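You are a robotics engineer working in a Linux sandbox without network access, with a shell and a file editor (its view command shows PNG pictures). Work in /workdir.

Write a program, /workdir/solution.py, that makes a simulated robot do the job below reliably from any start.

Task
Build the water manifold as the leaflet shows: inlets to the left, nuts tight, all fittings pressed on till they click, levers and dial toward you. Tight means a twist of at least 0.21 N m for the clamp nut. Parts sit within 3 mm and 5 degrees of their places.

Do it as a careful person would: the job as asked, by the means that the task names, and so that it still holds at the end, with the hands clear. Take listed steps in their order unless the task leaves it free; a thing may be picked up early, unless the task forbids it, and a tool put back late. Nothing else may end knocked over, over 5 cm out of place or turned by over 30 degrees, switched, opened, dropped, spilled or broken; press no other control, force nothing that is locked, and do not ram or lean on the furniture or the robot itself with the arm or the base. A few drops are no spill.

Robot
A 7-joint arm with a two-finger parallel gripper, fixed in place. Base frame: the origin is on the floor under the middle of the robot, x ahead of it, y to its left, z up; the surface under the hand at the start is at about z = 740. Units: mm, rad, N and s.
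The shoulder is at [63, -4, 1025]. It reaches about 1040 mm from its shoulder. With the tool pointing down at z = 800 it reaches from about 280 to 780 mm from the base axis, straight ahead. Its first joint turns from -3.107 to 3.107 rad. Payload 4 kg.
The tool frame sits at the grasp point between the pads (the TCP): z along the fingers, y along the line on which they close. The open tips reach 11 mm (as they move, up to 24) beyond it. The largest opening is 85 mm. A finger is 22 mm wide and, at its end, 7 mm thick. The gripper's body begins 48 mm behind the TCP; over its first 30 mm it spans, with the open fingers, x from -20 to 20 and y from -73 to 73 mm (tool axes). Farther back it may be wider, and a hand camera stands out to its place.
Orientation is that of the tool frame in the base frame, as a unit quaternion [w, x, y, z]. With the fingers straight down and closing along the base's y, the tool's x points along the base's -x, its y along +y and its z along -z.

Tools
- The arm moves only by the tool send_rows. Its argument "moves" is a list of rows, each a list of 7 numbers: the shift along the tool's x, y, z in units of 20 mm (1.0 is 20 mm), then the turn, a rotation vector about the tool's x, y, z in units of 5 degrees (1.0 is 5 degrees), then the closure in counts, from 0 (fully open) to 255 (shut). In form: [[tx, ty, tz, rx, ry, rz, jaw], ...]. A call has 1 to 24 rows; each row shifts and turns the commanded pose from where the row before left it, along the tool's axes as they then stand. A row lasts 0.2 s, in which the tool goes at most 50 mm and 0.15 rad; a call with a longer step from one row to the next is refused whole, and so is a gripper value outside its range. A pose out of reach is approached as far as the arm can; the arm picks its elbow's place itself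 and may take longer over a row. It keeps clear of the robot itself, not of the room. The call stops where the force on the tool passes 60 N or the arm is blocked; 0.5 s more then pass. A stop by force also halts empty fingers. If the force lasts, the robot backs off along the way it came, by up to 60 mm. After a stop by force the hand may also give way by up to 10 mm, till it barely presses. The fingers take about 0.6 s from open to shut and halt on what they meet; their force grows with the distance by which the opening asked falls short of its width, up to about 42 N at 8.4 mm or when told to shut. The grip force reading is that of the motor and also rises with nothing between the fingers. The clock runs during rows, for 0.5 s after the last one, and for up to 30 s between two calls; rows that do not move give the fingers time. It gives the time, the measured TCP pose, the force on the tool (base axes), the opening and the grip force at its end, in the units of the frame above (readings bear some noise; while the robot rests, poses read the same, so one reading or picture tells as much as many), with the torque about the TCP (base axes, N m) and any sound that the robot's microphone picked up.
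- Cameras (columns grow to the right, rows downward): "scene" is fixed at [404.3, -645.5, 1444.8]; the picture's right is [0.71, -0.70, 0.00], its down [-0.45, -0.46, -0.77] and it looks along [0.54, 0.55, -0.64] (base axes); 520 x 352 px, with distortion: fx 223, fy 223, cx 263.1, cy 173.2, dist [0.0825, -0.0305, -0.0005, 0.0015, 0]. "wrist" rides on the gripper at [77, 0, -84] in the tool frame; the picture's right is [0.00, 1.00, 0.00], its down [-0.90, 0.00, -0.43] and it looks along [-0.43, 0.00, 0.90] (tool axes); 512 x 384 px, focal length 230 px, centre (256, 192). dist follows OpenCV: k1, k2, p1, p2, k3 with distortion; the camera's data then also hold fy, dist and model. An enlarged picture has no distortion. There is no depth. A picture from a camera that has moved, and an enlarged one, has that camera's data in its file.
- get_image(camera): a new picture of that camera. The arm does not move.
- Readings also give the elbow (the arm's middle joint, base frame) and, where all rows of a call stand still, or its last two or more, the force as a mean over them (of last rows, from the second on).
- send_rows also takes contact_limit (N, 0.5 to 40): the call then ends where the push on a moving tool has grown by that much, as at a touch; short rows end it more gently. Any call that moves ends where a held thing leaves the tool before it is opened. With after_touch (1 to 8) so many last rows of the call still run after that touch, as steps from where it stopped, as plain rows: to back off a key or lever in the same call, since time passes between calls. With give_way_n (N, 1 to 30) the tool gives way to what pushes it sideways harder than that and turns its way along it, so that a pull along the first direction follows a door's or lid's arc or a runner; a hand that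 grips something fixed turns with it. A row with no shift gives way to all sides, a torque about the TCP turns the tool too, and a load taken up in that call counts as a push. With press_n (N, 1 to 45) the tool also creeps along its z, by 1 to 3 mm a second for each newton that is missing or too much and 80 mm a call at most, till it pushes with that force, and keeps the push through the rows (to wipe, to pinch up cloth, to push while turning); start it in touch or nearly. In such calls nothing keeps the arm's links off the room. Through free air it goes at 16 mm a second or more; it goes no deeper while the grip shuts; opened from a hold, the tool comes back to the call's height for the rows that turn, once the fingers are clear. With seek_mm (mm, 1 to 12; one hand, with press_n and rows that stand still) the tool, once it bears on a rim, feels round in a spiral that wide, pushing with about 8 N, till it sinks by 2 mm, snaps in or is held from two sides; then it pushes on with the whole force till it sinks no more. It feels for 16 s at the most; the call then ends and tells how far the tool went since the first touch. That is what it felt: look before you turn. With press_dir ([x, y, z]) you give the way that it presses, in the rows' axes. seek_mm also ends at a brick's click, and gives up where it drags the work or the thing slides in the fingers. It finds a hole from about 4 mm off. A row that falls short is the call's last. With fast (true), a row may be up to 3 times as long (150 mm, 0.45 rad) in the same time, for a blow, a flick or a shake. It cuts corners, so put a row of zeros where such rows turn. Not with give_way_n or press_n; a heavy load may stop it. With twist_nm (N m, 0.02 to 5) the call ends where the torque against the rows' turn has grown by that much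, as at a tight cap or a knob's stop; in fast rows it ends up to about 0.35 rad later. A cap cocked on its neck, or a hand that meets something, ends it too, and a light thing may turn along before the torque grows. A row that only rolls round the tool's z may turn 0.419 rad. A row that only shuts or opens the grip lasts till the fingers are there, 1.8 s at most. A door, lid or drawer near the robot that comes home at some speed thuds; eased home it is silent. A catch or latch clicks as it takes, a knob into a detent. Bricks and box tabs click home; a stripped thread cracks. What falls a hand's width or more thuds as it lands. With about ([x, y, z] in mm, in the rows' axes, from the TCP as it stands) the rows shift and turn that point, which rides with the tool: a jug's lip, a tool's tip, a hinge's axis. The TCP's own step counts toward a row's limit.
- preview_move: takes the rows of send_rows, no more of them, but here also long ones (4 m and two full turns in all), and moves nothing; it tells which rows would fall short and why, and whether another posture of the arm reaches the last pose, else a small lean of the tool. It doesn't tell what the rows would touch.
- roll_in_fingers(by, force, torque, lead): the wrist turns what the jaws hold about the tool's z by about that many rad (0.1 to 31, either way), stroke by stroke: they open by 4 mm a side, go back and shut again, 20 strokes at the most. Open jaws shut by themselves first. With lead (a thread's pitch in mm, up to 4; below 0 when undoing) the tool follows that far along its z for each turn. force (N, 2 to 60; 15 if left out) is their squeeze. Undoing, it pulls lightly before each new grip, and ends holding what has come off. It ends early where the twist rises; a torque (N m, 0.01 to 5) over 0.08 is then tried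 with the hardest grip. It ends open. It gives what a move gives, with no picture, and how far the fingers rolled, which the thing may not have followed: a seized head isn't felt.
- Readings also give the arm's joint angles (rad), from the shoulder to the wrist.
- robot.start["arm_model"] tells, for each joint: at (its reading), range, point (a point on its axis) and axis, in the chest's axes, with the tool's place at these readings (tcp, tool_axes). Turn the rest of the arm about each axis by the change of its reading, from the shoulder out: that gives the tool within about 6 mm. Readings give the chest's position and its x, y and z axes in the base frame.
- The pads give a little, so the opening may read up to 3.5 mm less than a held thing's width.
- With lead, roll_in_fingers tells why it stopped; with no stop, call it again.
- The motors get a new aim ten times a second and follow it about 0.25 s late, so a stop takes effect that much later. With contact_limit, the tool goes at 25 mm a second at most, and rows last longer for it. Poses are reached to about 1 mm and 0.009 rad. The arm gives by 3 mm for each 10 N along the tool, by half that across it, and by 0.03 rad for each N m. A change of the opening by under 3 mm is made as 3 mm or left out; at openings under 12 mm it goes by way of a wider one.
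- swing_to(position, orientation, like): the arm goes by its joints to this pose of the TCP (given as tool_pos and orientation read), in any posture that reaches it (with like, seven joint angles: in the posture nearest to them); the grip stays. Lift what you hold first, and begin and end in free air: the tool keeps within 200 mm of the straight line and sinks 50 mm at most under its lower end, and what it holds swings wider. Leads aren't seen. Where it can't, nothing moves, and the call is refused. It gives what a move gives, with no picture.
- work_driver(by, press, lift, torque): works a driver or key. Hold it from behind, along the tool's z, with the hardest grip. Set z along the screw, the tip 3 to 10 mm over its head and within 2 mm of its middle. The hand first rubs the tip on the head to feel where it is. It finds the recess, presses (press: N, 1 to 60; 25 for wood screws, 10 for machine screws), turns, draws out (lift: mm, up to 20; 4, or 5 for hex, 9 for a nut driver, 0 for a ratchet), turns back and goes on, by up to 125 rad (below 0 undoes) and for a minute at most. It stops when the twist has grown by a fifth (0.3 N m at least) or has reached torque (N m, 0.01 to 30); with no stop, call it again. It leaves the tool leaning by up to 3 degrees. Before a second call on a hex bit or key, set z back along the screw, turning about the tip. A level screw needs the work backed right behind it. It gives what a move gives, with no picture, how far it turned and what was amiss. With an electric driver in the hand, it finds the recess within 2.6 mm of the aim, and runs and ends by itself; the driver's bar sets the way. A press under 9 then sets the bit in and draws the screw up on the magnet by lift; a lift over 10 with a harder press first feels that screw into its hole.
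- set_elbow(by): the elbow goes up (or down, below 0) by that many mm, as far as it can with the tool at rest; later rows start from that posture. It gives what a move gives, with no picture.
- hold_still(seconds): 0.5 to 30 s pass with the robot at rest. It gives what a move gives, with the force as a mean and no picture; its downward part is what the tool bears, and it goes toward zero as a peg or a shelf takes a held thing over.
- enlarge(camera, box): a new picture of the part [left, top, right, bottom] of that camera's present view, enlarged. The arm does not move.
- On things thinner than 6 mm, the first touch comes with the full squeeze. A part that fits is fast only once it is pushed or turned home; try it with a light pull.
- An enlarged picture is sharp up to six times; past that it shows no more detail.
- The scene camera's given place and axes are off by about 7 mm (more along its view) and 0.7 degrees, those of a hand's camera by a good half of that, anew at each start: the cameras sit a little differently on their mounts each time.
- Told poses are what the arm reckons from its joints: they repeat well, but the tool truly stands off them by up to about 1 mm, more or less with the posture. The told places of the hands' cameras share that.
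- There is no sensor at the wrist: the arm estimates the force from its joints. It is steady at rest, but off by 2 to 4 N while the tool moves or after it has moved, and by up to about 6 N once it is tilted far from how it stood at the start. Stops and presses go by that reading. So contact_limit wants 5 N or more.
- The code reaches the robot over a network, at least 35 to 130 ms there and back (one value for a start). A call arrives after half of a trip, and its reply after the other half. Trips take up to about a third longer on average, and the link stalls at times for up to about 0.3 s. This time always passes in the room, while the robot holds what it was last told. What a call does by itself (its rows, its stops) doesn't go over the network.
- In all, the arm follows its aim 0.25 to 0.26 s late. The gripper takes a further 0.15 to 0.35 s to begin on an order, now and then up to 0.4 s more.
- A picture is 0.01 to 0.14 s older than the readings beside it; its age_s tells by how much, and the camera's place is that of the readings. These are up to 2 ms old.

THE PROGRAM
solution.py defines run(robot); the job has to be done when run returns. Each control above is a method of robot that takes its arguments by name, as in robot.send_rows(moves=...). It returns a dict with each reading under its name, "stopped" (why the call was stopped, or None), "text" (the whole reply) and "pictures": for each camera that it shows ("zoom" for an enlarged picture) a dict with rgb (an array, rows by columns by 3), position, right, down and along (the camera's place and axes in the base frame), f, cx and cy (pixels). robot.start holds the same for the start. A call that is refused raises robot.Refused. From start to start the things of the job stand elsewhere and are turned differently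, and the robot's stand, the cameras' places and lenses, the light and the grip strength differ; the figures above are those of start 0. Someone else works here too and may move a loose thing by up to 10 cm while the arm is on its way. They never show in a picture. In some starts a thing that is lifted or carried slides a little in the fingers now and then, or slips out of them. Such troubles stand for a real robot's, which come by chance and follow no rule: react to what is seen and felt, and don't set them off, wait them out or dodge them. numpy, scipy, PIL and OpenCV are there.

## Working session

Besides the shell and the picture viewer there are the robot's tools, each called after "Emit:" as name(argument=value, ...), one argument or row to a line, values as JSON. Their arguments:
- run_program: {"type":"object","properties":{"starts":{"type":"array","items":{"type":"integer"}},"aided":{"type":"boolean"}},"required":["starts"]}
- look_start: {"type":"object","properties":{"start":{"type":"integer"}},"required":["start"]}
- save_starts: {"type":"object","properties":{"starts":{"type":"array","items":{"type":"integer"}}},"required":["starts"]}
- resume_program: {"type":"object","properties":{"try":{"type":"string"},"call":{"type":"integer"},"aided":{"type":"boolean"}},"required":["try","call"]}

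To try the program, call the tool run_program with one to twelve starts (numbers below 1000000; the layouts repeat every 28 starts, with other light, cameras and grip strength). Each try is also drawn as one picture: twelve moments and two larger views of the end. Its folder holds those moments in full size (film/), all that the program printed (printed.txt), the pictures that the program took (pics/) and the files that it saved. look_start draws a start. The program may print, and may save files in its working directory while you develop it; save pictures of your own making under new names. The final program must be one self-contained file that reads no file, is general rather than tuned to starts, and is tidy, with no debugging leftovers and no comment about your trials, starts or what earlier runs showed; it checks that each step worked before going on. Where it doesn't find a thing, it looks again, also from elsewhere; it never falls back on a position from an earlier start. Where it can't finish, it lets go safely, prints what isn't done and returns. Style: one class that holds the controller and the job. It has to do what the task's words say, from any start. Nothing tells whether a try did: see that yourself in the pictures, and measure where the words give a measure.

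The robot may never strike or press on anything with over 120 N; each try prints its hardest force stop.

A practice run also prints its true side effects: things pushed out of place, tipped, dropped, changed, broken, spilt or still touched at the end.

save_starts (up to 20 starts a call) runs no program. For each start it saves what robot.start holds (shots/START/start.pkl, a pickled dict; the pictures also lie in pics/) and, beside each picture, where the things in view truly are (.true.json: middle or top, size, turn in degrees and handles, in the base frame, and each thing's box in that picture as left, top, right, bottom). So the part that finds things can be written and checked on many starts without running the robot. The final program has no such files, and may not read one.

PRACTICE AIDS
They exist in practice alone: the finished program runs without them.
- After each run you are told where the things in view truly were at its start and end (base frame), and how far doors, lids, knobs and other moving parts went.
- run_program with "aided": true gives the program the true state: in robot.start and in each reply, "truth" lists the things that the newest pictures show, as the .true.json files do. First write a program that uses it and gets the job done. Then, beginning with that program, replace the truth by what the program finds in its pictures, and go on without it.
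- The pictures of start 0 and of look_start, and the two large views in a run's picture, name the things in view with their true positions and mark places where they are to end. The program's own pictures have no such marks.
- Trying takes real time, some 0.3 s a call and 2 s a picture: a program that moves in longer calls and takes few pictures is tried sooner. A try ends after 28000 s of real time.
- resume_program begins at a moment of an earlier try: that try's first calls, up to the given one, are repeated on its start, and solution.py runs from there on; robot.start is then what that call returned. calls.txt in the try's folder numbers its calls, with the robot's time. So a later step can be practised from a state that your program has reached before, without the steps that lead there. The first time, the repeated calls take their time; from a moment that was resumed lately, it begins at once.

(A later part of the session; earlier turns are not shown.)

```bash
cd /workdir; for s in 22 23 24; do echo "== $s"; tail -5 runs/028_start$s/log.txt | cut -c1-220; done; echo == 21; grep -n -m1 -B12 -A8 'NOPATH' runs/028_start21/log.txt | cut -c1-170
```

```text
== 22
#43 68s p20 find strap ((1.67 0) (1.59 0) (1.06 0) (0.83 0))
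#43 68s p20 == step 0 red bar cpu 13.51
#43 68s p20 TROUBLE RuntimeError('no red bar can be taken from where it lies') ((tolerant 1724) (do_step 1636) (advance 1602) (plan 1362))
#43 68s p20 TROUBLE RuntimeError('no red bar can be taken from where it lies') ((tolerant 1724) (do_step 1636) (advance 1602) (plan 1362))
#44 89s p20 end
== 23
#1 1s p0   > send_rows stopped in row 3: the arm was blocked (arm near the robot's body); the commanded pose is now the measured one () [-0.4 0.9 2.1]
#1 1s p0 TROUBLE InterruptedError() ((build 1656) (take_stock 1093) (rise 895) (move 808))
#3 10s p0 end
== 24
#25 33s p15 find leaflet ((1.44 0) (1.44 0) (1.43 0))
#30 52s p17 NOPATH -3.24 [390.6 328.8 870.0]
#30 52s p17 TROUBLE InterruptedError() ((take_stock 1101) (calibrate 1067) (travel 883) (path 875))
#30 52s p17 NOPATH -3.24 [463.6 124.2 1110.0]
#33 61s p17 end
== 21
138-#396 811s p77 plan nut [640.0 320.0 748.6] mount yaw -30 lean 0 w 46 q [0.4 -0.0 1.2 -1.4]
139-#399 814s p79 plan nut [638.5 320.5 748.6] mount yaw -30 lean 0 w 46 q [0.2 -0.1 1.4 -1.0]
140-#406 823s p79 pick nut 32.00 [0.5 -0.3 -0.6 -0.1 0.1 0.1]
141-#411 830s p81 grasp nut [-0.8 0.3 -0.3 -0.0 0.0 0.0] 0.87
142-#411 830s p81 aim nut [290.6 430.5 799.4] [-0.1 -1.0 0.0] 0.93
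143-#417 838s p81 enter nut (0 0) 7.39 15.20 [-0.7 0.2] [-0.9 0.6 0.3]
144-#418 902s p81 roll 5.91 None 15.88
145-#419 962s p81 roll 4.91 None 12.57
146-#420 1020s p81 roll 4.61 the twist at the wrist rose to the torque asked for 9.23
147-#424 1023s p83 inspect nut [-0.1 -0.0 1.7 0.1 -0.0 35.2] 0.96
148-#424 1023s p83 == step 0 red bar cpu 232.64
149-#424 1023s p83 plan nut [139.2 756.9 748.6] (to [180.0 500.0 739.6] up) yaw 48 lean 14 w 46 q [0.7 -0.4 1.1 -2.7]
150:#424 1023s p83 NOPATH 3 [118.6 733.4 865.1]
151-#424 1023s p83 TROUBLE InterruptedError() ((do_step 1636) (advance 1609) (travel 883) (path 875))
152-#424 1023s p83 plan nut [139.2 756.9 748.6] (to [180.0 500.0 739.6] up) yaw 63 lean 14 w 46 q [0.7 -0.4 1.1 -2.7]
153-#424 1023s p83 NOPATH 3 [125.4 728.9 865.1]
154-#424 1023s p83 TROUBLE InterruptedError() ((do_step 1636) (advance 1609) (travel 883) (path 875))
155-#424 1023s p83 plan nut [139.2 756.9 748.6] (to [180.0 500.0 739.6] up) yaw 48 lean 25 w 46 q [0.7 -0.4 1.1 -2.7]
156-#424 1023s p83 NOPATH 3 [105.6 718.5 857.9]
157-#424 1023s p83 TROUBLE InterruptedError() ((do_step 1636) (advance 1609) (travel 883) (path 875))
158-#424 1023s p83 plan nut [139.2 756.9 748.6] (to [180.0 500.0 739.6] up) yaw 78 lean 14 w 46 q [0.7 -0.4 1.1 -2.7]
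```

```bash
cd /workdir; ls; ls dev; wc -l dev/*.py; cat dev/build.sh
```

```text
__pycache__
dev
pics
runs
shots
solution.py
start0
summ.py
acc.py
arm.py
base.py
build.sh
d1.py
d2.py
d3.py
devlog.py
dims.py
e1.py
e2.py
e3.py
e4.py
e5.py
ed.py
exp.py
find.py
find_old.py
geo.py
lay.py
main.py
mont.py
parts.py
replay.py
sum.sh
t1.py
t2.py
t3.py
tri.py
why.py
    11 dev/acc.py
    67 dev/arm.py
    78 dev/base.py
    25 dev/d1.py
    63 dev/d2.py
    15 dev/d3.py
    65 dev/devlog.py
    42 dev/dims.py
    15 dev/e1.py
    33 dev/e2.py
     9 dev/e3.py
    20 dev/e4.py
    25 dev/e5.py
     8 dev/ed.py
    43 dev/exp.py
   170 dev/find.py
   117 dev/find_old.py
   258 dev/geo.py
    30 dev/lay.py
   959 dev/main.py
    13 dev/mont.py
   216 dev/parts.py
    27 dev/replay.py
    35 dev/t1.py
     9 dev/t2.py
    35 dev/t3.py
    32 dev/tri.py
    38 dev/why.py
  2458 total
#!/bin/bash
# build.sh [final | "python lines for the dev build"]
cd /workdir/dev
if [ "$1" = final ]; then cat head.py geo.py arm.py parts.py find.py main.py | grep -v '  #D$' > ../solution.py
else { echo "import os;os.environ['OPENBLAS_NUM_THREADS']='1'"; cat geo.py arm.py parts.py find.py main.py devlog.py; echo "$1"; } > ../solution.py; fi
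python3 -m py_compile ../solution.py
```

```bash
cd /workdir; sed -n 1,420p dev/main.py
```

```text
# ---------------------------------------------------------------- the controller and the job

HOVER = 100.0           # how far back along its fingers the hand stands to look at a thing
NUT_TORQUE = 0.35       # N m
THREAD_LEAD = 1.25
SURVEYS = (dict(azimuths=(15, -15, -45, 45, 75), radius=570), dict(azimuths=(90, 60, 30, 0, -30, -60), radius=500))
SURVEY_HEIGHT = 1110.0
EASY, BEARABLE = 8.0, 14.0      # burdens of a pose of the hand

# How far a fit may change a pose: shift, turn, and roll about the thing's own axis.
RESTING = (5, 5, 0.01, 0.01, 0.01, 10, 0.01)
LYING = (5, 5, 0.3, 1, 1, 10, 10)
PROPPED = (5, 5, 3, 6, 6, 10, 5)
LEANING = (20, 20, 0.01, 0.01, 4, 6, 0.01)
SEATED = (2, 2, 0.01, 0.01, 0.01, 0.5, 0.01)
IN_HAND = (0.5, 0.3, 0.5, 0.3, 0.5, 0.5)
SLID = (0.5, 0.5, 4, 1, 8, 1)
BAR_IN_HAND = (0.1, 2, 0.5, 0.01, 0.1, 0.5)
BAR_SLID = (0.5, 2, 4, 0.01, 8, 0.5)
ON_SPIGOT = (0.3, 0.3, 4, 0.3, 0.3, 10, 0.01)


class ManifoldBuilder:
    """Finds the parts with the wrist camera and builds the manifold step by step.

    InterruptedError means that a move or a check went wrong and the step is to be tried again;
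    RuntimeError means that the job cannot go on.
    """

    def __init__(self, robot):
        self.robot = robot
        self.arm = arm_of(robot.start)
        self.axis = self.arm.points[0, :2]
        self.mount = np.eye(4)          # the camera's true pose in its told pose
        self.tints, self.plain = [], None
        self.table = 740.0
        self.things = []
        self.top = self.room = None     # the sides of the known table top and of the room known to be free
        self.lost = []                  # things that went astray, each where it was last
        self.used = []                  # where things were set down in the present step
        self.blocked = []               # poses that the hand did not get to in the present step
        self.held = self.hold = self.grasp = None
        self.jaw = 0.0
        self.clicked = False
        self.read(robot.start)

    # ------------------------------------------------------------ moving

    def read(self, reply):
        self.pose = pose_of(reply["tool_pos"], reply["orientation"])
        self.force, self.joints = np.array(reply["force"]), np.array(reply["joint angles"])
        self.opening, self.still = reply["opening"], False
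        self.clicked |= any(line.startswith("heard") and ("snap" in line or "click" in line)
                            for line in reply["text"].splitlines())

    def call(self, control, **arguments):
        reply = getattr(self.robot, control)(**arguments)
        if "tool_pos" in reply:
            self.read(reply)
        DEV.call(self, control, arguments, reply)  #D
        if self.held is not None and self.opening < self.hold.width - 5:
            dropped, self.held = self.held, None
            LOG("DROP", dropped.kind.name, self.pose[:3, 3])  #D
            self.place(dropped, self.pose @ self.grasp)
            self.lose(dropped)
            raise InterruptedError
        return reply

    def rows_to(self, poses, stride):
        rows, last = [], self.pose
        for pose in poses:
            offset, rotation, axes = pose[:3, 3] - last[:3, 3], untwist(inverse(last) @ pose)[3:], last[:3, :3]
            count = int(max(np.linalg.norm(offset) / stride, np.linalg.norm(rotation) / 8)) + 1
            for _ in range(count):
                rows.append([*(offset @ axes / count / 20), *(rotation / count / 5), self.jaw])
                axes = axes @ turn(rotation, 1 / count)[:3, :3]
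            last = pose
        return rows + [[0] * 6 + [self.jaw]]

    def send(self, rows, **options):
        """Tells whether all rows ran."""
        rows = np.array(rows, float).tolist()
        return all(self.call("send_rows", moves=rows[first:first + 24], **options)["stopped"] is None
                   for first in range(0, len(rows), 24))

    def off(self, pose):
        """How far the hand is from a pose, a degree counting as a millimetre."""
        return np.linalg.norm(untwist(inverse(self.pose) @ pose))

    def move(self, *poses, stride=35, within=np.inf):
        """Goes straight through the poses, and corrects till it is near enough to the last."""
        for attempt in range(4):
            if not self.send(self.rows_to(poses[-1:] if attempt else poses, stride)):
                raise InterruptedError
            if self.off(poses[-1]) < within:
                break

    def touch(self, pose, limit=7, stride=3):
        """Creeps to a pose, or till it meets something."""
        self.send(self.rows_to([pose], stride), contact_limit=limit)

    def nudge(self, offset):
        self.send(self.rows_to([shift(*offset) @ self.pose], 40))

    def relax(self, rest, keep=0.0):
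        """Rises till the hand hardly presses."""
        for _ in range(4):
            excess = self.force[2] - rest[2] - keep
            if excess < 3:
                break
            self.nudge((0, 0, excess / 3))

    def set_jaw(self, opening):
        jaw = float(np.clip(3 * (85 - opening), 0, 255))
        if jaw != self.jaw:
            self.jaw = jaw
            self.send([[0] * 6 + [jaw]])

    def raised(self, pose, height, radius=np.inf):
        """A reachable pose at least so high over the table and at most so far out."""
        out = np.r_[pose[:2, 3] - self.axis, 0]
        lifted = shift(0, 0, max(0, self.table + height - pose[2, 3])) @ pose
        inward = max(0, np.linalg.norm(out) - radius)
        for extra in sorted(range(-160, 300, 20), key=abs):
            moved = shift(*(-(inward + extra) * unit(out))) @ lifted
            if joints_for(self.arm, moved) is not None:
                return moved
        return None

    def swing(self, first, last):
        """Poses from one to another. The tool turns as the joints would turn it, and goes straight where it can."""
        begin, end, offset = joints_for(self.arm, first), joints_for(self.arm, last), last[:3, 3] - first[:3, 3]
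        parts = np.linspace(0, 1, int(max(np.abs(end - begin).max() / 0.1, np.linalg.norm(offset) / 30)) + 2)
        joints = begin + np.outer(parts, end - begin)
        curved = [forward(self.arm, posture)[0] for posture in joints]
        straight = [shift(*(first[:3, 3] + part * offset - pose[:3, 3])) @ pose for part, pose in zip(parts, curved)]
        postures = [joints_for(self.arm, pose) for pose in straight]
        if any(posture is None for posture in postures) or np.abs(postures - joints).max() > 0.6:
            return curved
        return straight

    def room_at(self, pose):
        """How clear of the table and the things on it the hand and what it holds are at a pose."""
        width = int(self.opening) + 1
        bodies = [(hand_form(width, width), pose)] + ([(self.held.kind.form, pose @ self.grasp)] if self.held else [])
        lowest = min(apply(at, form.corners)[:, 2].min() for form, at in bodies)
        return min((lowest - self.table) / 2.5, *(self.gap(form, at, [self.held]) for form, at in bodies))

    def path(self, goal):
        """The lowest way up, across and down to a pose that keeps clear of everything."""
        tight = min(3, self.room_at(self.pose) - 2, self.room_at(goal) - 2)
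        for least, radius, height in product((15, 5), (np.inf, 480), (0, 65, 90, 115, 150, 200, 260, 370)):
            first, last = self.raised(self.pose, height, radius), self.raised(goal, height, radius)
            if first is not None and last is not None and min(self.room_at(first), self.room_at(last)) >= least:
                up, across, down = between(self.pose, first), self.swing(first, last), between(last, goal)
                if (all(self.room_at(pose) >= least for pose in across)
                        and all(self.room_at(pose) >= tight for pose in up + down)):
                    return up + across + [last] + down
        LOG("NOPATH", tight, goal[:3, 3])  #D
        self.blocked.append(goal)
        raise InterruptedError

    def travel(self, goal):
        """Goes to a pose with the elbow up."""
        posture = joints_for(self.arm, self.pose)
        if abs(self.joints[2]) > 1.5 or posture is not None and np.abs(self.joints - posture).max() > 1.3:
            LOG("AWRY", self.joints)  #D
            self.rise(np.clip(heading(self.pose[:3, 3]), -15, 45))
        self.move(*self.path(goal), stride=48)
        if abs(self.joints[2]) > 0.7 or self.off(goal) > 6:
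            self.call("set_elbow", by=150)
            self.move(goal)
        if self.off(goal) > 6:
            self.blocked.append(goal)
            raise InterruptedError

    def rise(self, azimuth):
        """Goes up to the height of the survey and takes on the posture that the plans count on."""
        goal = turn(Z, azimuth) @ hand_at((SURVEYS[0]["radius"], 0, SURVEY_HEIGHT + 10), 0, 25)
        above = self.raised(self.pose, SURVEY_HEIGHT + 10 - self.table, SURVEYS[0]["radius"])
        self.move(shift(0, 0, SURVEY_HEIGHT + 10 - self.pose[2, 3]) @ self.pose if above is None else above)
        orientation = np.roll(Rotation.from_matrix(goal[:3, :3]).as_quat(), 1)
        self.call("swing_to", position=goal[:3, 3].tolist(), orientation=orientation.tolist(),
                  like=joints_for(self.arm, goal).tolist())

    # ------------------------------------------------------------ looking

    def photograph(self, box=None):
        """A picture from the wrist, or an enlarged part of the last one, with the fingers masked off."""
        if box is None:
            picture = self.call("get_image", camera="wrist")["pictures"]["wrist"]
            pixels = picture["rgb"][::4, ::4].reshape(-1, 3).astype(float)
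            light = pixels.mean(1)
            lit = light > 0.45 * np.percentile(light, 80)
            if self.pose[2, 3] > SURVEY_HEIGHT - 20:
                self.tints.append(np.median(pixels[lit] / light[lit, None], 0))
            grey = np.median(self.tints, 0) * np.median(light[lit])
        else:
            left, top, right, bottom = box = [int(side) for side in box]
            picture = self.call("enlarge", camera="wrist", box=box)["pictures"]["zoom"]
            grey = self.plain.grey * picture["rgb"].mean() / self.plain.rgb[top:bottom, left:right].mean()
        rgb, told = picture["rgb"], shift(*picture["position"])
        told[:3, :3] = Rotation.from_matrix(np.array([picture["right"], picture["down"], picture["along"]]).T).as_matrix()
        view = Record(rgb=rgb, grey=grey, tones=tones_of(rgb, grey), f=picture["f"], size=np.array(rgb.shape[1::-1]),
                      centre=np.array([picture["cx"], picture["cy"]]) - 0.5, told=told, pose=told @ self.mount)
        clear, width = np.ones(rgb.shape[:2], np.uint8), int(self.opening)
        for _, corners in hand_form(width, width).solids[4:]:
            marks = project(view, apply(inverse(view.pose) @ self.pose, np.maximum(corners, (-99, -99, -92))))
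            cv2.fillConvexPoly(clear, cv2.convexHull(np.clip(marks, -3e3, 3e3).astype(np.int32)), 0)
        border = 5 if self.held else int(view.f / 25) | 1
        view.clear = cv2.erode(clear, np.ones((border, border)), borderValue=0)
        if box is None:
            self.plain, self.still = view, True
        return view

    def look_at(self, kind, *poses):
        """A picture and, of a small thing, an enlarged one that shows it at the given poses."""
        plain = self.photograph()
        if kind.form.radius > 150:
            return [plain]
        marks = np.vstack([project(plain, apply(inverse(plain.pose) @ pose, kind.form.corners)) for pose in poses])
        scale = np.clip(np.max((np.ptp(marks, axis=0) + 36) / plain.size), 0.25, 0.9)
        size = np.round(scale * plain.size / (4, 3)).min() * np.array((4, 3))
        corner = np.clip(np.round((marks.min(0) + marks.max(0) - size) / 2), 0, plain.size - size)
        return [plain, self.photograph([*corner, *(corner + size)])]

    def overview(self):
        plain = self.photograph()
        width, height = plain.size
        return [plain] + [self.photograph((width / 4, top, 3 * width / 4, top + height / 2)) for top in (0, 0.44 * height)]

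    def survey(self, azimuths, radius):
        self.set_jaw(85)
        views = []
        for azimuth in azimuths:
            self.travel(turn(Z, azimuth) @ hand_at((radius, 0, SURVEY_HEIGHT), 0, 25))
            views += self.overview()
        return views

    def hiders(self, view, form, pose, skip):
        """The things that may stand between a camera and a shape, with their poses in the camera."""
        eye, middle, found = view.pose[:3, 3], apply(pose, form.middle), []
        lowest = apply(pose, form.corners)[:, 2].min()
        for other in self.things:
            at = self.pose @ self.grasp if other is self.held else other.pose
            corners = apply(at, other.kind.form.corners)
            aside = np.linalg.norm(np.cross(apply(at, other.kind.form.middle) - eye, unit(middle - eye)))
            if other is not skip and aside < form.radius + other.kind.form.radius and corners[:, 2].max() > lowest:
                found.append((other.kind.form, inverse(view.pose) @ at))
        return found

    def fit(self, kind, pose, views, spread=None, reaches=(5, 3, 1.5, 1), skip=None, frame=None):
        """Moves a pose, along the axes of a frame, till the shape lies on the pictures. Also gives how well it does."""
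        spread = spread or (RESTING if upright(pose) else LYING)
        frame = shift(*apply(pose, kind.form.middle * Z)) if frame is None else frame
        inner = inverse(frame) @ pose

        def moved(values):
            return frame @ twist(values[:6]) @ inner @ turn(Z, values[6])

        sights = [(kind.form, view, lambda values, back=inverse(view.pose): back @ moved(values),
                   self.hiders(view, kind.form, pose, skip)) for view in views]
        values, found = align(sights, np.zeros(7), spread, reaches)
        DEV.fit(self, kind, moved(values), views, values, found)  #D
        return moved(values), found

    @staticmethod
    def share_shown(view, kind, pose):
        return shown(view, apply(inverse(view.pose) @ pose, kind.cloud[::5])).mean()

    def locate(self, kind, pose, views, skip=None, spread=None):
        """Fits a thing, from a rough pose, in those pictures of a survey that show it best."""
        def worth(view):
            return self.share_shown(view, kind, pose) ** 4 * view.f / np.linalg.norm(view.pose[:3, 3] - pose[:3, 3])

        views = sorted(views, key=worth, reverse=True)
        if kind.name == "leaflet":
            return self.fit(kind, pose, views[:4], LEANING, (14, 10, 6, 3, 2), skip, pose)
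        reaches = (12, 8, 5, 3, 1.5) if kind.form.radius > 150 else (5, 3, 1.5, 1)
        return self.fit(kind, pose, views[:1], spread, reaches, skip)

    def locate_propped(self, kind, pose, views):
        """Fits a thing that may rest with one end on something else."""
        middle, tilt = apply(pose, kind.form.middle), np.degrees(9 / kind.form.radius)
        starts = [pose] + [shift(*(middle + 8 * Z)) @ turn(axis, tilt) @ shift(*-middle) @ pose
                           for axis in (X, -X, Y, -Y)]
        return max((self.locate(kind, start, views, spread=PROPPED) for start in starts), key=lambda fit: fit[1])

    def place(self, thing, pose):
        thing.pose, thing.cloud = pose, apply(pose, thing.kind.cloud)
        thing.low, thing.high = thing.cloud.min(0), thing.cloud.max(0)
        thing.middle = apply(pose, thing.kind.form.middle)

    def lose(self, thing):
        self.things = [other for other in self.things if other is not thing]
        self.lost.append(thing)

    def named(self, name):
        return [thing for thing in self.things if thing.kind.name == name]

    def missing(self):
        return [kind for kind in KINDS.values() if len(self.named(kind.name)) < kind.count]

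    def candidates(self, chart, kind, views, upset):
        """Fitted poses that a missing thing may have, with their ratings."""
        out = np.linalg.norm(chart.points[..., :2] - self.axis, axis=2)
        allowed, most = (out > 200) & (out < 980), kind.count - len(self.named(kind.name)) + 5
        floors = [(self.table, allowed)]
        for board in self.named("board"):
            on_board = np.all(np.abs(apply(inverse(board.pose), chart.points)[..., :2]) < BOARD_HALF, axis=2)
            floors = [(self.table, allowed & ~on_board), (self.table + BOARD_TOP, on_board)]
        if kind.keys:
            guesses = search(chart, kind, kind.usual, *floors[0], most)
        else:
            guesses = search_leaflet(chart, *floors[0])
        if upset and kind.pinches:
            searches = [([rest], *floor) for floor in floors for rest in kind.rests][len(kind.usual):]
            guesses += [(score - 0.08, pose) for how in searches for score, pose in search(chart, kind, *how, 2)]
            last = [(0.5, thing.pose) for thing in self.lost if thing.kind is kind]
            for score, guess in sorted(guesses, key=lambda guess: -guess[0])[:2] + last[-1:]:
                pose, found = self.locate_propped(kind, guess, views)
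                yield score + found - 0.15, pose
        for score, guess in guesses:
            pose, found = self.locate(kind, guess, views)
            yield score + found, pose

    def find(self, views, middle=(420, 0), half=(580, 900), upset=True, kinds=None):
        """Looks for the missing things in pictures of the table; for upset ones, also on the board."""
        chart = chart_of(views, (*middle[:2], self.table + BOARD_TOP), half)
        for thing in self.things:
            cover(chart, thing.kind.form.solids[upset and thing.kind.name == "board":], thing.pose)
        for kind in [kind for kind in self.missing() if kinds is None or kind.name in kinds]:
            rated = sorted(self.candidates(chart, kind, views, upset), key=lambda item: -item[0])
            LOG("find", kind.name, [(r, int(np.degrees(np.arccos(np.clip(p[2, 2], -1, 1))))) for r, p in rated[:kind.count + 2]])  #D
            for rating, pose in rated:
                thing = Record(kind=kind, loose=bool(kind.pinches), seen=views[0])
                self.place(thing, pose)
                taken = any(distance(other.kind.form, apply(inverse(other.pose), [thing.middle]))[0] < 4
                            for other in self.things)
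                if len(self.named(kind.name)) < kind.count and rating > (0.9 if kind.name == "board" else 1.05) and not taken:
                    self.things.append(thing)
                    cover(chart, kind.form.solids, pose)
        DEV.chart(self, chart)  #D

    def calibrate(self, views):
        """Learns how the camera sits on the hand from the board, seen from several sides, and feels the board's height."""
        board = self.named("board")[0]
        if board.pose[:2, 0] @ (board.pose[:2, 3] - self.axis) < 0:
            self.place(board, board.pose @ turn(Z, 180))
        centre, ahead = board.pose[:3, 3], heading(board.pose[:2, 3] - self.axis)
        views = [view for view in views if self.share_shown(view, board.kind, board.pose) > 0.6]
        for yaw, height in ((90, 200), (90, 95), (0, 130), (-90, 200), (-90, 95)):
            self.travel(hand_at(centre + height * Z, ahead + yaw))
            views.append(self.photograph())
        self.set_jaw(0)
        low = hand_at(centre + (BOARD_TOP + fingertip(0)) * Z, ahead - 90)
        self.move(shift(0, 0, 25) @ low)
        self.touch(shift(0, 0, -25) @ low, limit=6, stride=2)
        felt = self.pose[2, 3] - low[2, 3]
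        self.move(shift(0, 0, HOVER) @ low)
        self.table += felt
        for thing in self.things:
            self.place(thing, shift(0, 0, felt) @ thing.pose)

        def board_at(values):
            return board.pose @ twist([values[6], values[7], 0, 0, 0, values[8]])

        sights = [(board.kind.form, view, lambda values, told=view.told: inverse(told @ twist(values[:6])) @ board_at(values),
                   self.hiders(view, board.kind.form, board.pose, board)) for view in views]
        values, found = align(sights, np.zeros(9), (5, 5, 5, 0.6, 0.6, 0.6, 10, 10, 2), (10, 7, 4, 2.5, 1.5, 1))
        LOG("calibrate", felt, values, found, len(views))  #D
        if found < 0.4:
            raise RuntimeError("the board does not look as it should")
        self.mount = twist(values[:6])
        self.place(board, board_at(values))

    def take_stock(self):
        """Surveys the table and finds the board, the leaflet and all parts."""
        self.rise(SURVEYS[0]["azimuths"][0])
        for plan in SURVEYS:
            views = self.survey(**plan)
            self.find(views, upset=False, kinds=("board", "red bar", "blue bar", "leaflet"))
            if self.named("board") and self.named("leaflet"):
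                break
        else:
            raise RuntimeError("the board or the leaflet is not to be seen")
        self.calibrate(views)
        for view in views:
            view.pose = view.told @ self.mount
        for thing in self.things[1:]:
            self.place(thing, self.locate(thing.kind, thing.pose, views, thing)[0])
        self.find(views, upset=False)
        if self.missing():
            self.find(self.survey(**SURVEYS[1]), upset=False)
        self.bound()

    def bound(self):
        """The table reaches at least as far as the things on it, and no wall stands between them and the robot."""
        corners = np.vstack([apply(thing.pose, thing.kind.form.corners) for thing in self.things])
        self.top = ConvexHull(corners[corners[:, 2] < self.table + 30, :2]).equations
        self.room = ConvexHull(np.vstack([corners[:, :2], self.axis + (0, 150), self.axis - (0, 150)])).equations

    def inset(self, points):
        """How far points lie inside the known table top."""
        return -np.max(points[..., :2] @ self.top[:, :2].T + self.top[:, 2], axis=-1)

    def seek(self, kind):
        """Looks again for what has gone astray: where it was last, then all over the table."""
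        while self.lost and self.missing():
            where = self.lost[-1].middle
            self.set_jaw(85)
            out = np.clip(np.linalg.norm(where[:2]) - 20, 420, 640)
            self.travel(turn(Z, np.clip(heading(where), -60, 95)) @ hand_at((out, 0, SURVEY_HEIGHT), 0, 25))
            self.find(self.overview(), where, (320, 320))
            self.lost.pop()
        self.lost = []
        for plan in SURVEYS:
            if not any(thing.loose for thing in self.named(kind.name)):
```

```bash
cd /workdir; sed -n 420,960p dev/main.py | cut -c1-200 | head -300
```

```text
            if not any(thing.loose for thing in self.named(kind.name)):
                self.find(self.survey(**plan))
        if not any(thing.loose for thing in self.named(kind.name)):
            raise RuntimeError(f"no {kind.name} is to be found")

    def watch(self, target):
        """Checks on a thing and its neighbours before the hand goes down to it."""
        views, where = self.look_at(target.kind, target.pose), target.middle
        plain = views[0]
        for thing in [thing for thing in self.things if thing.loose]:
            if thing is target:
                pose, found = self.fit(thing.kind, thing.pose, views[-1:], skip=thing)
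                thing.seen = plain
            elif np.linalg.norm(thing.middle - where) < 200 and self.share_shown(plain, thing.kind, thing.pose) > 0.9:
                pose, found = thing.pose, self.fit(thing.kind, thing.pose, [plain], reaches=(4, 2), skip=thing)[1] + 0.3
            else:
                continue
            if found > (0.45 if thing.kind.long else 0.72):
                self.place(thing, pose)
            else:
                LOG("LOST", thing.kind.name, thing.middle, found, thing is target)  #D
                self.lose(thing)
        if self.lost:
            self.find(views, where, (220, 220))

    def measure_grasp(self, views):
        """Finds how the thing sits between the fingers, also where it has slid."""
        kind, pose = self.held.kind, self.pose @ self.grasp
        frame = hand_at(apply(pose, self.hold.centre), heading(self.pose[:3, 1]) + 90)
        roll = 5 if "valve" in kind.name else 0.01
        firm, slid = (BAR_IN_HAND, BAR_SLID) if "bar" in kind.name else (IN_HAND, SLID)
        best, found = self.fit(kind, pose, views, (*firm, roll), (4, 3, 1.5, 1), self.held, frame)
        for drop, tilt in product((0, 5, 10), (0, 12, -12)):
            start = shift(0, 0, -drop) @ frame @ turn(Y, tilt) @ inverse(frame) @ pose
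            other, share = self.fit(kind, start, views, (*slid, roll), (6, 4, 2, 1), self.held, frame)
            if share > found + 0.04:
                best, found = other, share
            if found > 0.75:
                break
        LOG("grasp", kind.name, untwist(inverse(frame) @ best @ inverse(pose) @ frame), found)  #D
        self.grasp = inverse(self.pose) @ best
        return found

    # ------------------------------------------------------------ planning

    def gap(self, form, pose, skip=(), most=22.0):
        """The distance from a shape to the nearest thing."""
        corners, back = apply(pose, form.corners), inverse(pose)
        low, high, least = corners.min(0) - 2 * most, corners.max(0) + 2 * most, most
        for thing in self.things:
            if any(thing is other for other in skip) or np.any(thing.low > high) or np.any(thing.high < low):
                continue
            points = apply(back, thing.cloud)
            beyond = np.maximum(form.corners.min(0) - points, points - form.corners.max(0)).max(1)
            points = points[beyond < least + thing.kind.berth]
            if len(points):
                least = min(least, distance(form, points).min() - thing.kind.berth)
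        return least

    def burden(self, hand, width, opening, thing):
        """What speaks against having the hand at a pose round a thing: infinite where it cannot be there."""
        form, hover, postures = hand_form(width, opening), hand @ shift(0, 0, -HOVER), []
        corners = apply(hand, form.corners)
        body = corners[form.corners[:, 2] < -40, 2].min() - self.table
        outside = np.max(corners[:, :2] @ self.room[:, :2].T + self.room[:, 2])
        if body < 9 or corners[:, 2].min() < self.table - 1 or outside > 120:
            return np.inf
        for pose in (hand, hover, shift(0, 0, 25) @ hand):
            postures.append(joints_for(self.arm, pose))
            if postures[-1] is None:
                return np.inf
        gap = min(self.gap(form, hand, [thing], 15), self.gap(form, hover, [thing], 25) - 10)
        if gap < 0.5:
            return np.inf
        strain = np.maximum(np.abs(postures[0][[4, 6]]) - (1.2, 1.8), 0).sum() + max(0.4 - postures[0][5], 0) * 4
        failures = sum(np.abs(hand - other)[:3].sum(0) @ (30, 30, 30, 0.15) < 25 for other in self.blocked)
        return 5 * failures + 15 / gap + 20 / (body - 8) + 0.3 / min(map(slack, postures)) + 2 * strain + max(outside - 50, 0) / 20

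    def holds(self, thing, pose, rest=None, most=BEARABLE):
        """The holds by which a thing can be put in or, given a way to rest, be set down like that; best first."""
        cloud, queue = apply(pose, thing.kind.cloud), []
        lowest = cloud[:, 2].min() + 2.5 if cloud[:, 2].min() > self.table + 5 else self.table + 1.5
        for index, hold in enumerate(holds_of(thing.kind, pose, lowest, rest is None)):
            after = hold.hand if rest is None else rest @ inverse(pose) @ hold.hand
            leans = np.degrees(np.arccos(np.clip([-hold.hand[2, 2], -after[2, 2]], -1, 1)))
            if leans[1] < (67 if after[2, 0] > 0 else 56) and abs(after[2, 1]) < 0.5:
                turning = np.degrees(np.arccos(np.clip(hold.hand[:3, 1] @ self.pose[:3, 1], -1, 1)))
                hold.cost += leans.max() / 15 + 10 * abs(after[2, 1]) + min(turning, 30) / 100
                queue.append((hold.cost, index, False, hold))
        heapq.heapify(queue)
        while queue:
            _, index, rated, hold = heapq.heappop(queue)
            if rated:
                yield hold
            elif distance(hand_form(hold.width + 3, hold.opening), apply(inverse(hold.hand), cloud)).min() > 0.2:
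                burden = self.burden(hold.hand, hold.width, hold.opening, thing)
                if burden < most:
                    hold.cost += burden - 1
                    heapq.heappush(queue, (hold.cost, index, True, hold))

    def within_reach(self, thing, pose):
        return next(self.holds(thing, pose, pose, EASY), None) is not None

    def direct(self, thing, pose, step, most=BEARABLE):
        """A plan to put a thing in straight from a pose, or None."""
        base, best = self.named(step.base)[0], None
        ahead = heading(base.pose[:2, 3] - self.axis)
        for hold in islice(self.holds(thing, pose, None, most), 24 if thing.kind.period == 360 else 3):
            if best and hold.cost + 1.5 > best.cost:
                break
            for yaw in range(0, 360, max(thing.kind.period, 30)):
                seat = step.seat @ turn(Z, yaw)
                hand = base.pose @ seat @ inverse(pose) @ hold.hand
                burden = self.burden(hand, hold.width, round(hold.width + 8), thing)
                cost = hold.cost + burden + abs(wrap(heading(hand[:3, 0]) - ahead)) / 200
                if burden < BEARABLE and (best is None or cost < best.cost):
                    best = Record(thing=thing, hold=hold, seat=seat, spot=None, cost=cost)
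        return best

    def spots(self, thing, near, shun=None):
        """Free places on the table within easy reach, best first."""
        grid = np.stack(np.meshgrid(np.arange(-100, 800, 20), np.arange(-700, 800, 20)), -1).reshape(-1, 2)
        out = np.linalg.norm(grid - self.axis, axis=1)
        inside = self.inset(grid)
        others = np.vstack([other.cloud[::4, :2] for other in self.things if other is not thing])
        free = cKDTree(others).query(grid)[0]
        cost = (np.linalg.norm(grid - near[:2], axis=1) / 200 + np.abs(out - 520) / 100
                + np.maximum(110 - free, 0) / 20 + np.maximum(90 - inside, 0) / 30)
        cost[(out < 330) | (out > 680) | (inside < 25) | (free < 38)] = np.inf
        for used in self.used[:-1]:
            cost += np.linalg.norm(grid - used[:2], axis=1) < 50
        if shun is not None:
            cost[np.linalg.norm(grid - shun.middle[:2], axis=1) < 170] = np.inf
        while cost.min() < np.inf:
            spot = grid[np.argmin(cost)]
            cost[np.linalg.norm(grid - spot, axis=1) < 45] = np.inf
            yield spot

    def setting(self, spot, grasp, hold):
        """The hand's pose that sets a thing on a spot, or just over it where the fingertips are in the way."""
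        hand = spot @ inverse(grasp)
        dip = self.table + 0.7 - apply(hand, hand_form(hold.width, hold.opening).corners)[:, 2].min()
        return shift(0, 0, np.clip(dip, 0, 6)) @ hand

    def set_downs(self, thing, grasp, hold, rest, spots):
        """Poses on the table to which the hand can bring a thing, resting in a given way."""
        middle, form = apply(rest, thing.kind.form.middle) * (1, 1, 0), thing.kind.form
        for spot in spots:
            poses = [shift(*spot, self.table) @ turn(Z, yaw) @ shift(*-middle) @ rest for yaw in range(0, 360, 30)]
            costs = [self.burden(self.setting(pose, grasp, hold), hold.width, hold.opening, thing) for pose in poses]
            for cost, pose in sorted(zip(costs, poses), key=lambda option: option[0]):
                if cost < EASY and self.inset(apply(pose, form.corners)).min() > 0 and self.gap(form, pose, [thing]) > 20:
                    yield pose

    def staged(self, thing, pose, rest, useful=lambda pose: True, shun=None, ahead=False):
        """A plan to set a thing down in a useful pose, or None. A look ahead asks for more room and tries less."""
        spots = list(islice(self.spots(thing, apply(pose, thing.kind.form.middle), shun), 3 if ahead else 14))
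        for hold in islice(self.holds(thing, pose, rest, EASY if ahead else BEARABLE), 2 if ahead else 4):
            spot = next(filter(useful, self.set_downs(thing, inverse(hold.hand) @ pose, hold, rest, spots)), None)
            if spot is not None:
                return Record(thing=thing, hold=hold, seat=None, spot=spot)
        return None

    def ready(self, thing, step, pose):
        """Tells whether a thing can easily be put in from a pose, be it after standing it up."""
        if upright(pose):
            return self.direct(thing, pose, step, EASY)
        return self.staged(thing, pose, UPRIGHT, partial(self.ready, thing, step), ahead=True)

    @staticmethod
    def rests_of(kind, pose):
        """The ways in which a thing can rest, the nearest to a pose first."""
        return sorted(kind.rests, key=lambda rest: -rest[2, :3] @ pose[2, :3])

    def raking(self, thing):
        """A plan to draw a thing with the fingertips to where it can be taken, or None."""
        outward, form = heading(thing.middle[:2] - self.axis), thing.kind.form
        along = heading(thing.pose[:3, np.argmax(np.ptp(form.corners, axis=0))])
        yaws = along + np.array((90, -90)) if thing.kind.long else outward + np.arange(0, 360, 30)
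        opening = 40 if thing.kind.long else 14
        touching = min(4, self.gap(form, thing.pose, [thing]) - 0.5)
        for yaw, pull in product(sorted(yaws, key=lambda yaw: abs(wrap(yaw - outward))), range(40, 200, 30)):
            back = turn(Z, yaw)[:3, 0]
            way = [shift(*(-part * back)) for part in np.linspace(0, pull + 10, 8)]
            end = shift(*(-pull * back)) @ thing.pose
            if (self.inset(apply(end, form.middle)) < 40 and abs(wrap(yaw - outward)) > 30
                    or any(self.gap(form, step @ thing.pose, [thing]) < touching for step in way[1:])
                    or not self.within_reach(thing, end)):
                continue
            for lean in (15, 0, 25, 35, 45):
                slant = back + np.tan(np.radians(lean)) * Z
                foot = np.r_[thing.middle[:2], thing.low[2] + 2.5]
                edge = foot + back * (np.max((thing.cloud - foot) @ slant) + 6)
                hand = hand_at(edge, yaw, lean) @ shift(11, 0, -fingertip(opening))
                if all(self.burden(step @ hand, opening, opening, thing) < BEARABLE for step in way):
                    return Record(thing=thing, hold=Record(hand=hand, opening=opening), seat=None, spot=None,
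                                  pull=-(pull + 6) * back, end=end)
        return None

    def plan(self, step):
        """What to do next toward a step: put a part in, stand one up, fetch one or clear the way to one."""
        parts = sorted((thing for thing in self.named(step.kind.name) if thing.loose),
                       key=lambda thing: np.linalg.norm(thing.middle - self.pose[:3, 3]))

        def options():
            for thing in parts:
                yield self.direct(thing, thing.pose, step)
            for thing in parts:
                if not upright(thing.pose):
                    yield self.staged(thing, thing.pose, UPRIGHT, partial(self.ready, thing, step))
            for thing in parts:
                for rest in self.rests_of(thing.kind, thing.pose)[:2]:
                    yield self.staged(thing, thing.pose, rest, partial(self.ready, thing, step))
            for thing, rest in product(parts, step.kind.rests):
                if rest[2, 2] > thing.pose[2, 2] + 0.5:
                    yield self.staged(thing, thing.pose, rest)
            for thing in parts:
                if not self.within_reach(thing, thing.pose):
                    yield self.raking(thing)
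            for thing in parts:
                others = [(np.linalg.norm(other.cloud - thing.middle, axis=1).min(), other)
                          for other in self.things if other.loose and other is not thing]
                for apart, other in sorted(others, key=lambda item: item[0]):
                    if apart < 170:
                        yield self.staged(other, other.pose, self.rests_of(other.kind, other.pose)[0], shun=thing)
            for thing in parts:
                yield self.staged(thing, thing.pose, self.rests_of(thing.kind, thing.pose)[0])

        plan = next(filter(None, options()), None)
        if plan is None:
            raise RuntimeError(f"no {step.kind.name} can be taken from where it lies")
        return plan

    # ------------------------------------------------------------ handling

    def pick(self, thing, hold):
        self.set_jaw(hold.opening)
        self.move(hold.hand @ shift(0, 0, -45), within=0.6)
        self.touch(hold.hand, limit=8, stride=5)
        if self.off(hold.hand) < 4:
            self.touch(hold.hand, limit=8)
        if self.off(hold.hand) > 3:
            LOG("BLOCKED", untwist(inverse(hold.hand) @ self.pose))  #D
            self.blocked.append(hold.hand)
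            raise InterruptedError
        self.set_jaw(0)
        LOG("pick", thing.kind.name, self.opening, untwist(inverse(hold.hand) @ self.pose))  #D
        if not -3.5 < self.opening - hold.width < 3.5:
            self.set_jaw(hold.opening)
            raise InterruptedError
        grasp = inverse(self.pose) @ thing.pose
        centre = apply(grasp, hold.centre)
        if thing.kind.long:
            across = max([*grasp[:3, :2].T, *-grasp[:3, :2].T], key=lambda axis: axis[1])
            grasp = shift(*centre) @ turn(np.cross(across, Y), np.degrees(1)) @ shift(*-centre) @ grasp
        self.held, self.hold, self.grasp = thing, hold, shift(0, -centre[1], 0) @ grasp
        self.move(shift(0, 0, 25) @ self.pose, stride=12)

    def let_go(self, opening):
        """Opens the fingers and backs off to where the camera sees the thing."""
        thing, self.held = self.held, None
        self.place(thing, self.pose @ self.grasp)
        self.set_jaw(opening)
        self.move(self.pose @ shift(0, 0, -25), stride=12)
        self.move(self.pose @ shift(0, 0, 25 - HOVER))

    def put_down(self, spot, anyhow=False):
        thing = self.held
        self.used.append(spot[:3, 3])
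        self.travel(shift(0, 0, 42) @ self.setting(spot, self.grasp, self.hold))
        self.measure_grasp(self.look_at(thing.kind, self.pose @ self.grasp)[-1:])
        hand = self.setting(spot, self.grasp, self.hold)
        if self.burden(hand, self.hold.width, self.hold.opening, thing) == np.inf and not anyhow:
            raise InterruptedError
        self.move(shift(0, 0, 22) @ hand, within=1.0)
        rest = self.force
        self.touch(shift(0, 0, 4) @ hand, limit=6, stride=5)
        if self.off(hand) > 7 and not anyhow:
            raise InterruptedError
        self.touch(shift(0, 0, -0.7) @ hand, limit=6, stride=1.5)
        LOG("down", untwist(self.pose @ inverse(hand))[3:], self.pose[:3, 3] - hand[:3, 3], self.force - rest)  #D
        self.relax(rest)
        self.let_go(self.hold.opening)
        self.place(thing, spot)

    def put_aside(self):
        """Sets what the hand holds down on a free spot, in whichever way it can."""
        thing = self.held
        spots = list(islice(self.spots(thing, thing.middle), 20))
        for rest in self.rests_of(thing.kind, self.pose @ self.grasp):
            for spot in self.set_downs(thing, self.grasp, self.hold, rest, spots):
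                return self.put_down(spot, anyhow=True)
        self.put_down(thing.pose, anyhow=True)

    def rake(self, plan):
        self.set_jaw(plan.hold.opening)
        self.move(plan.hold.hand @ shift(0, 0, -45), within=0.6)
        self.touch(plan.hold.hand, limit=8, stride=5)
        self.touch(plan.hold.hand, limit=8)
        if self.off(plan.hold.hand) > 3:
```

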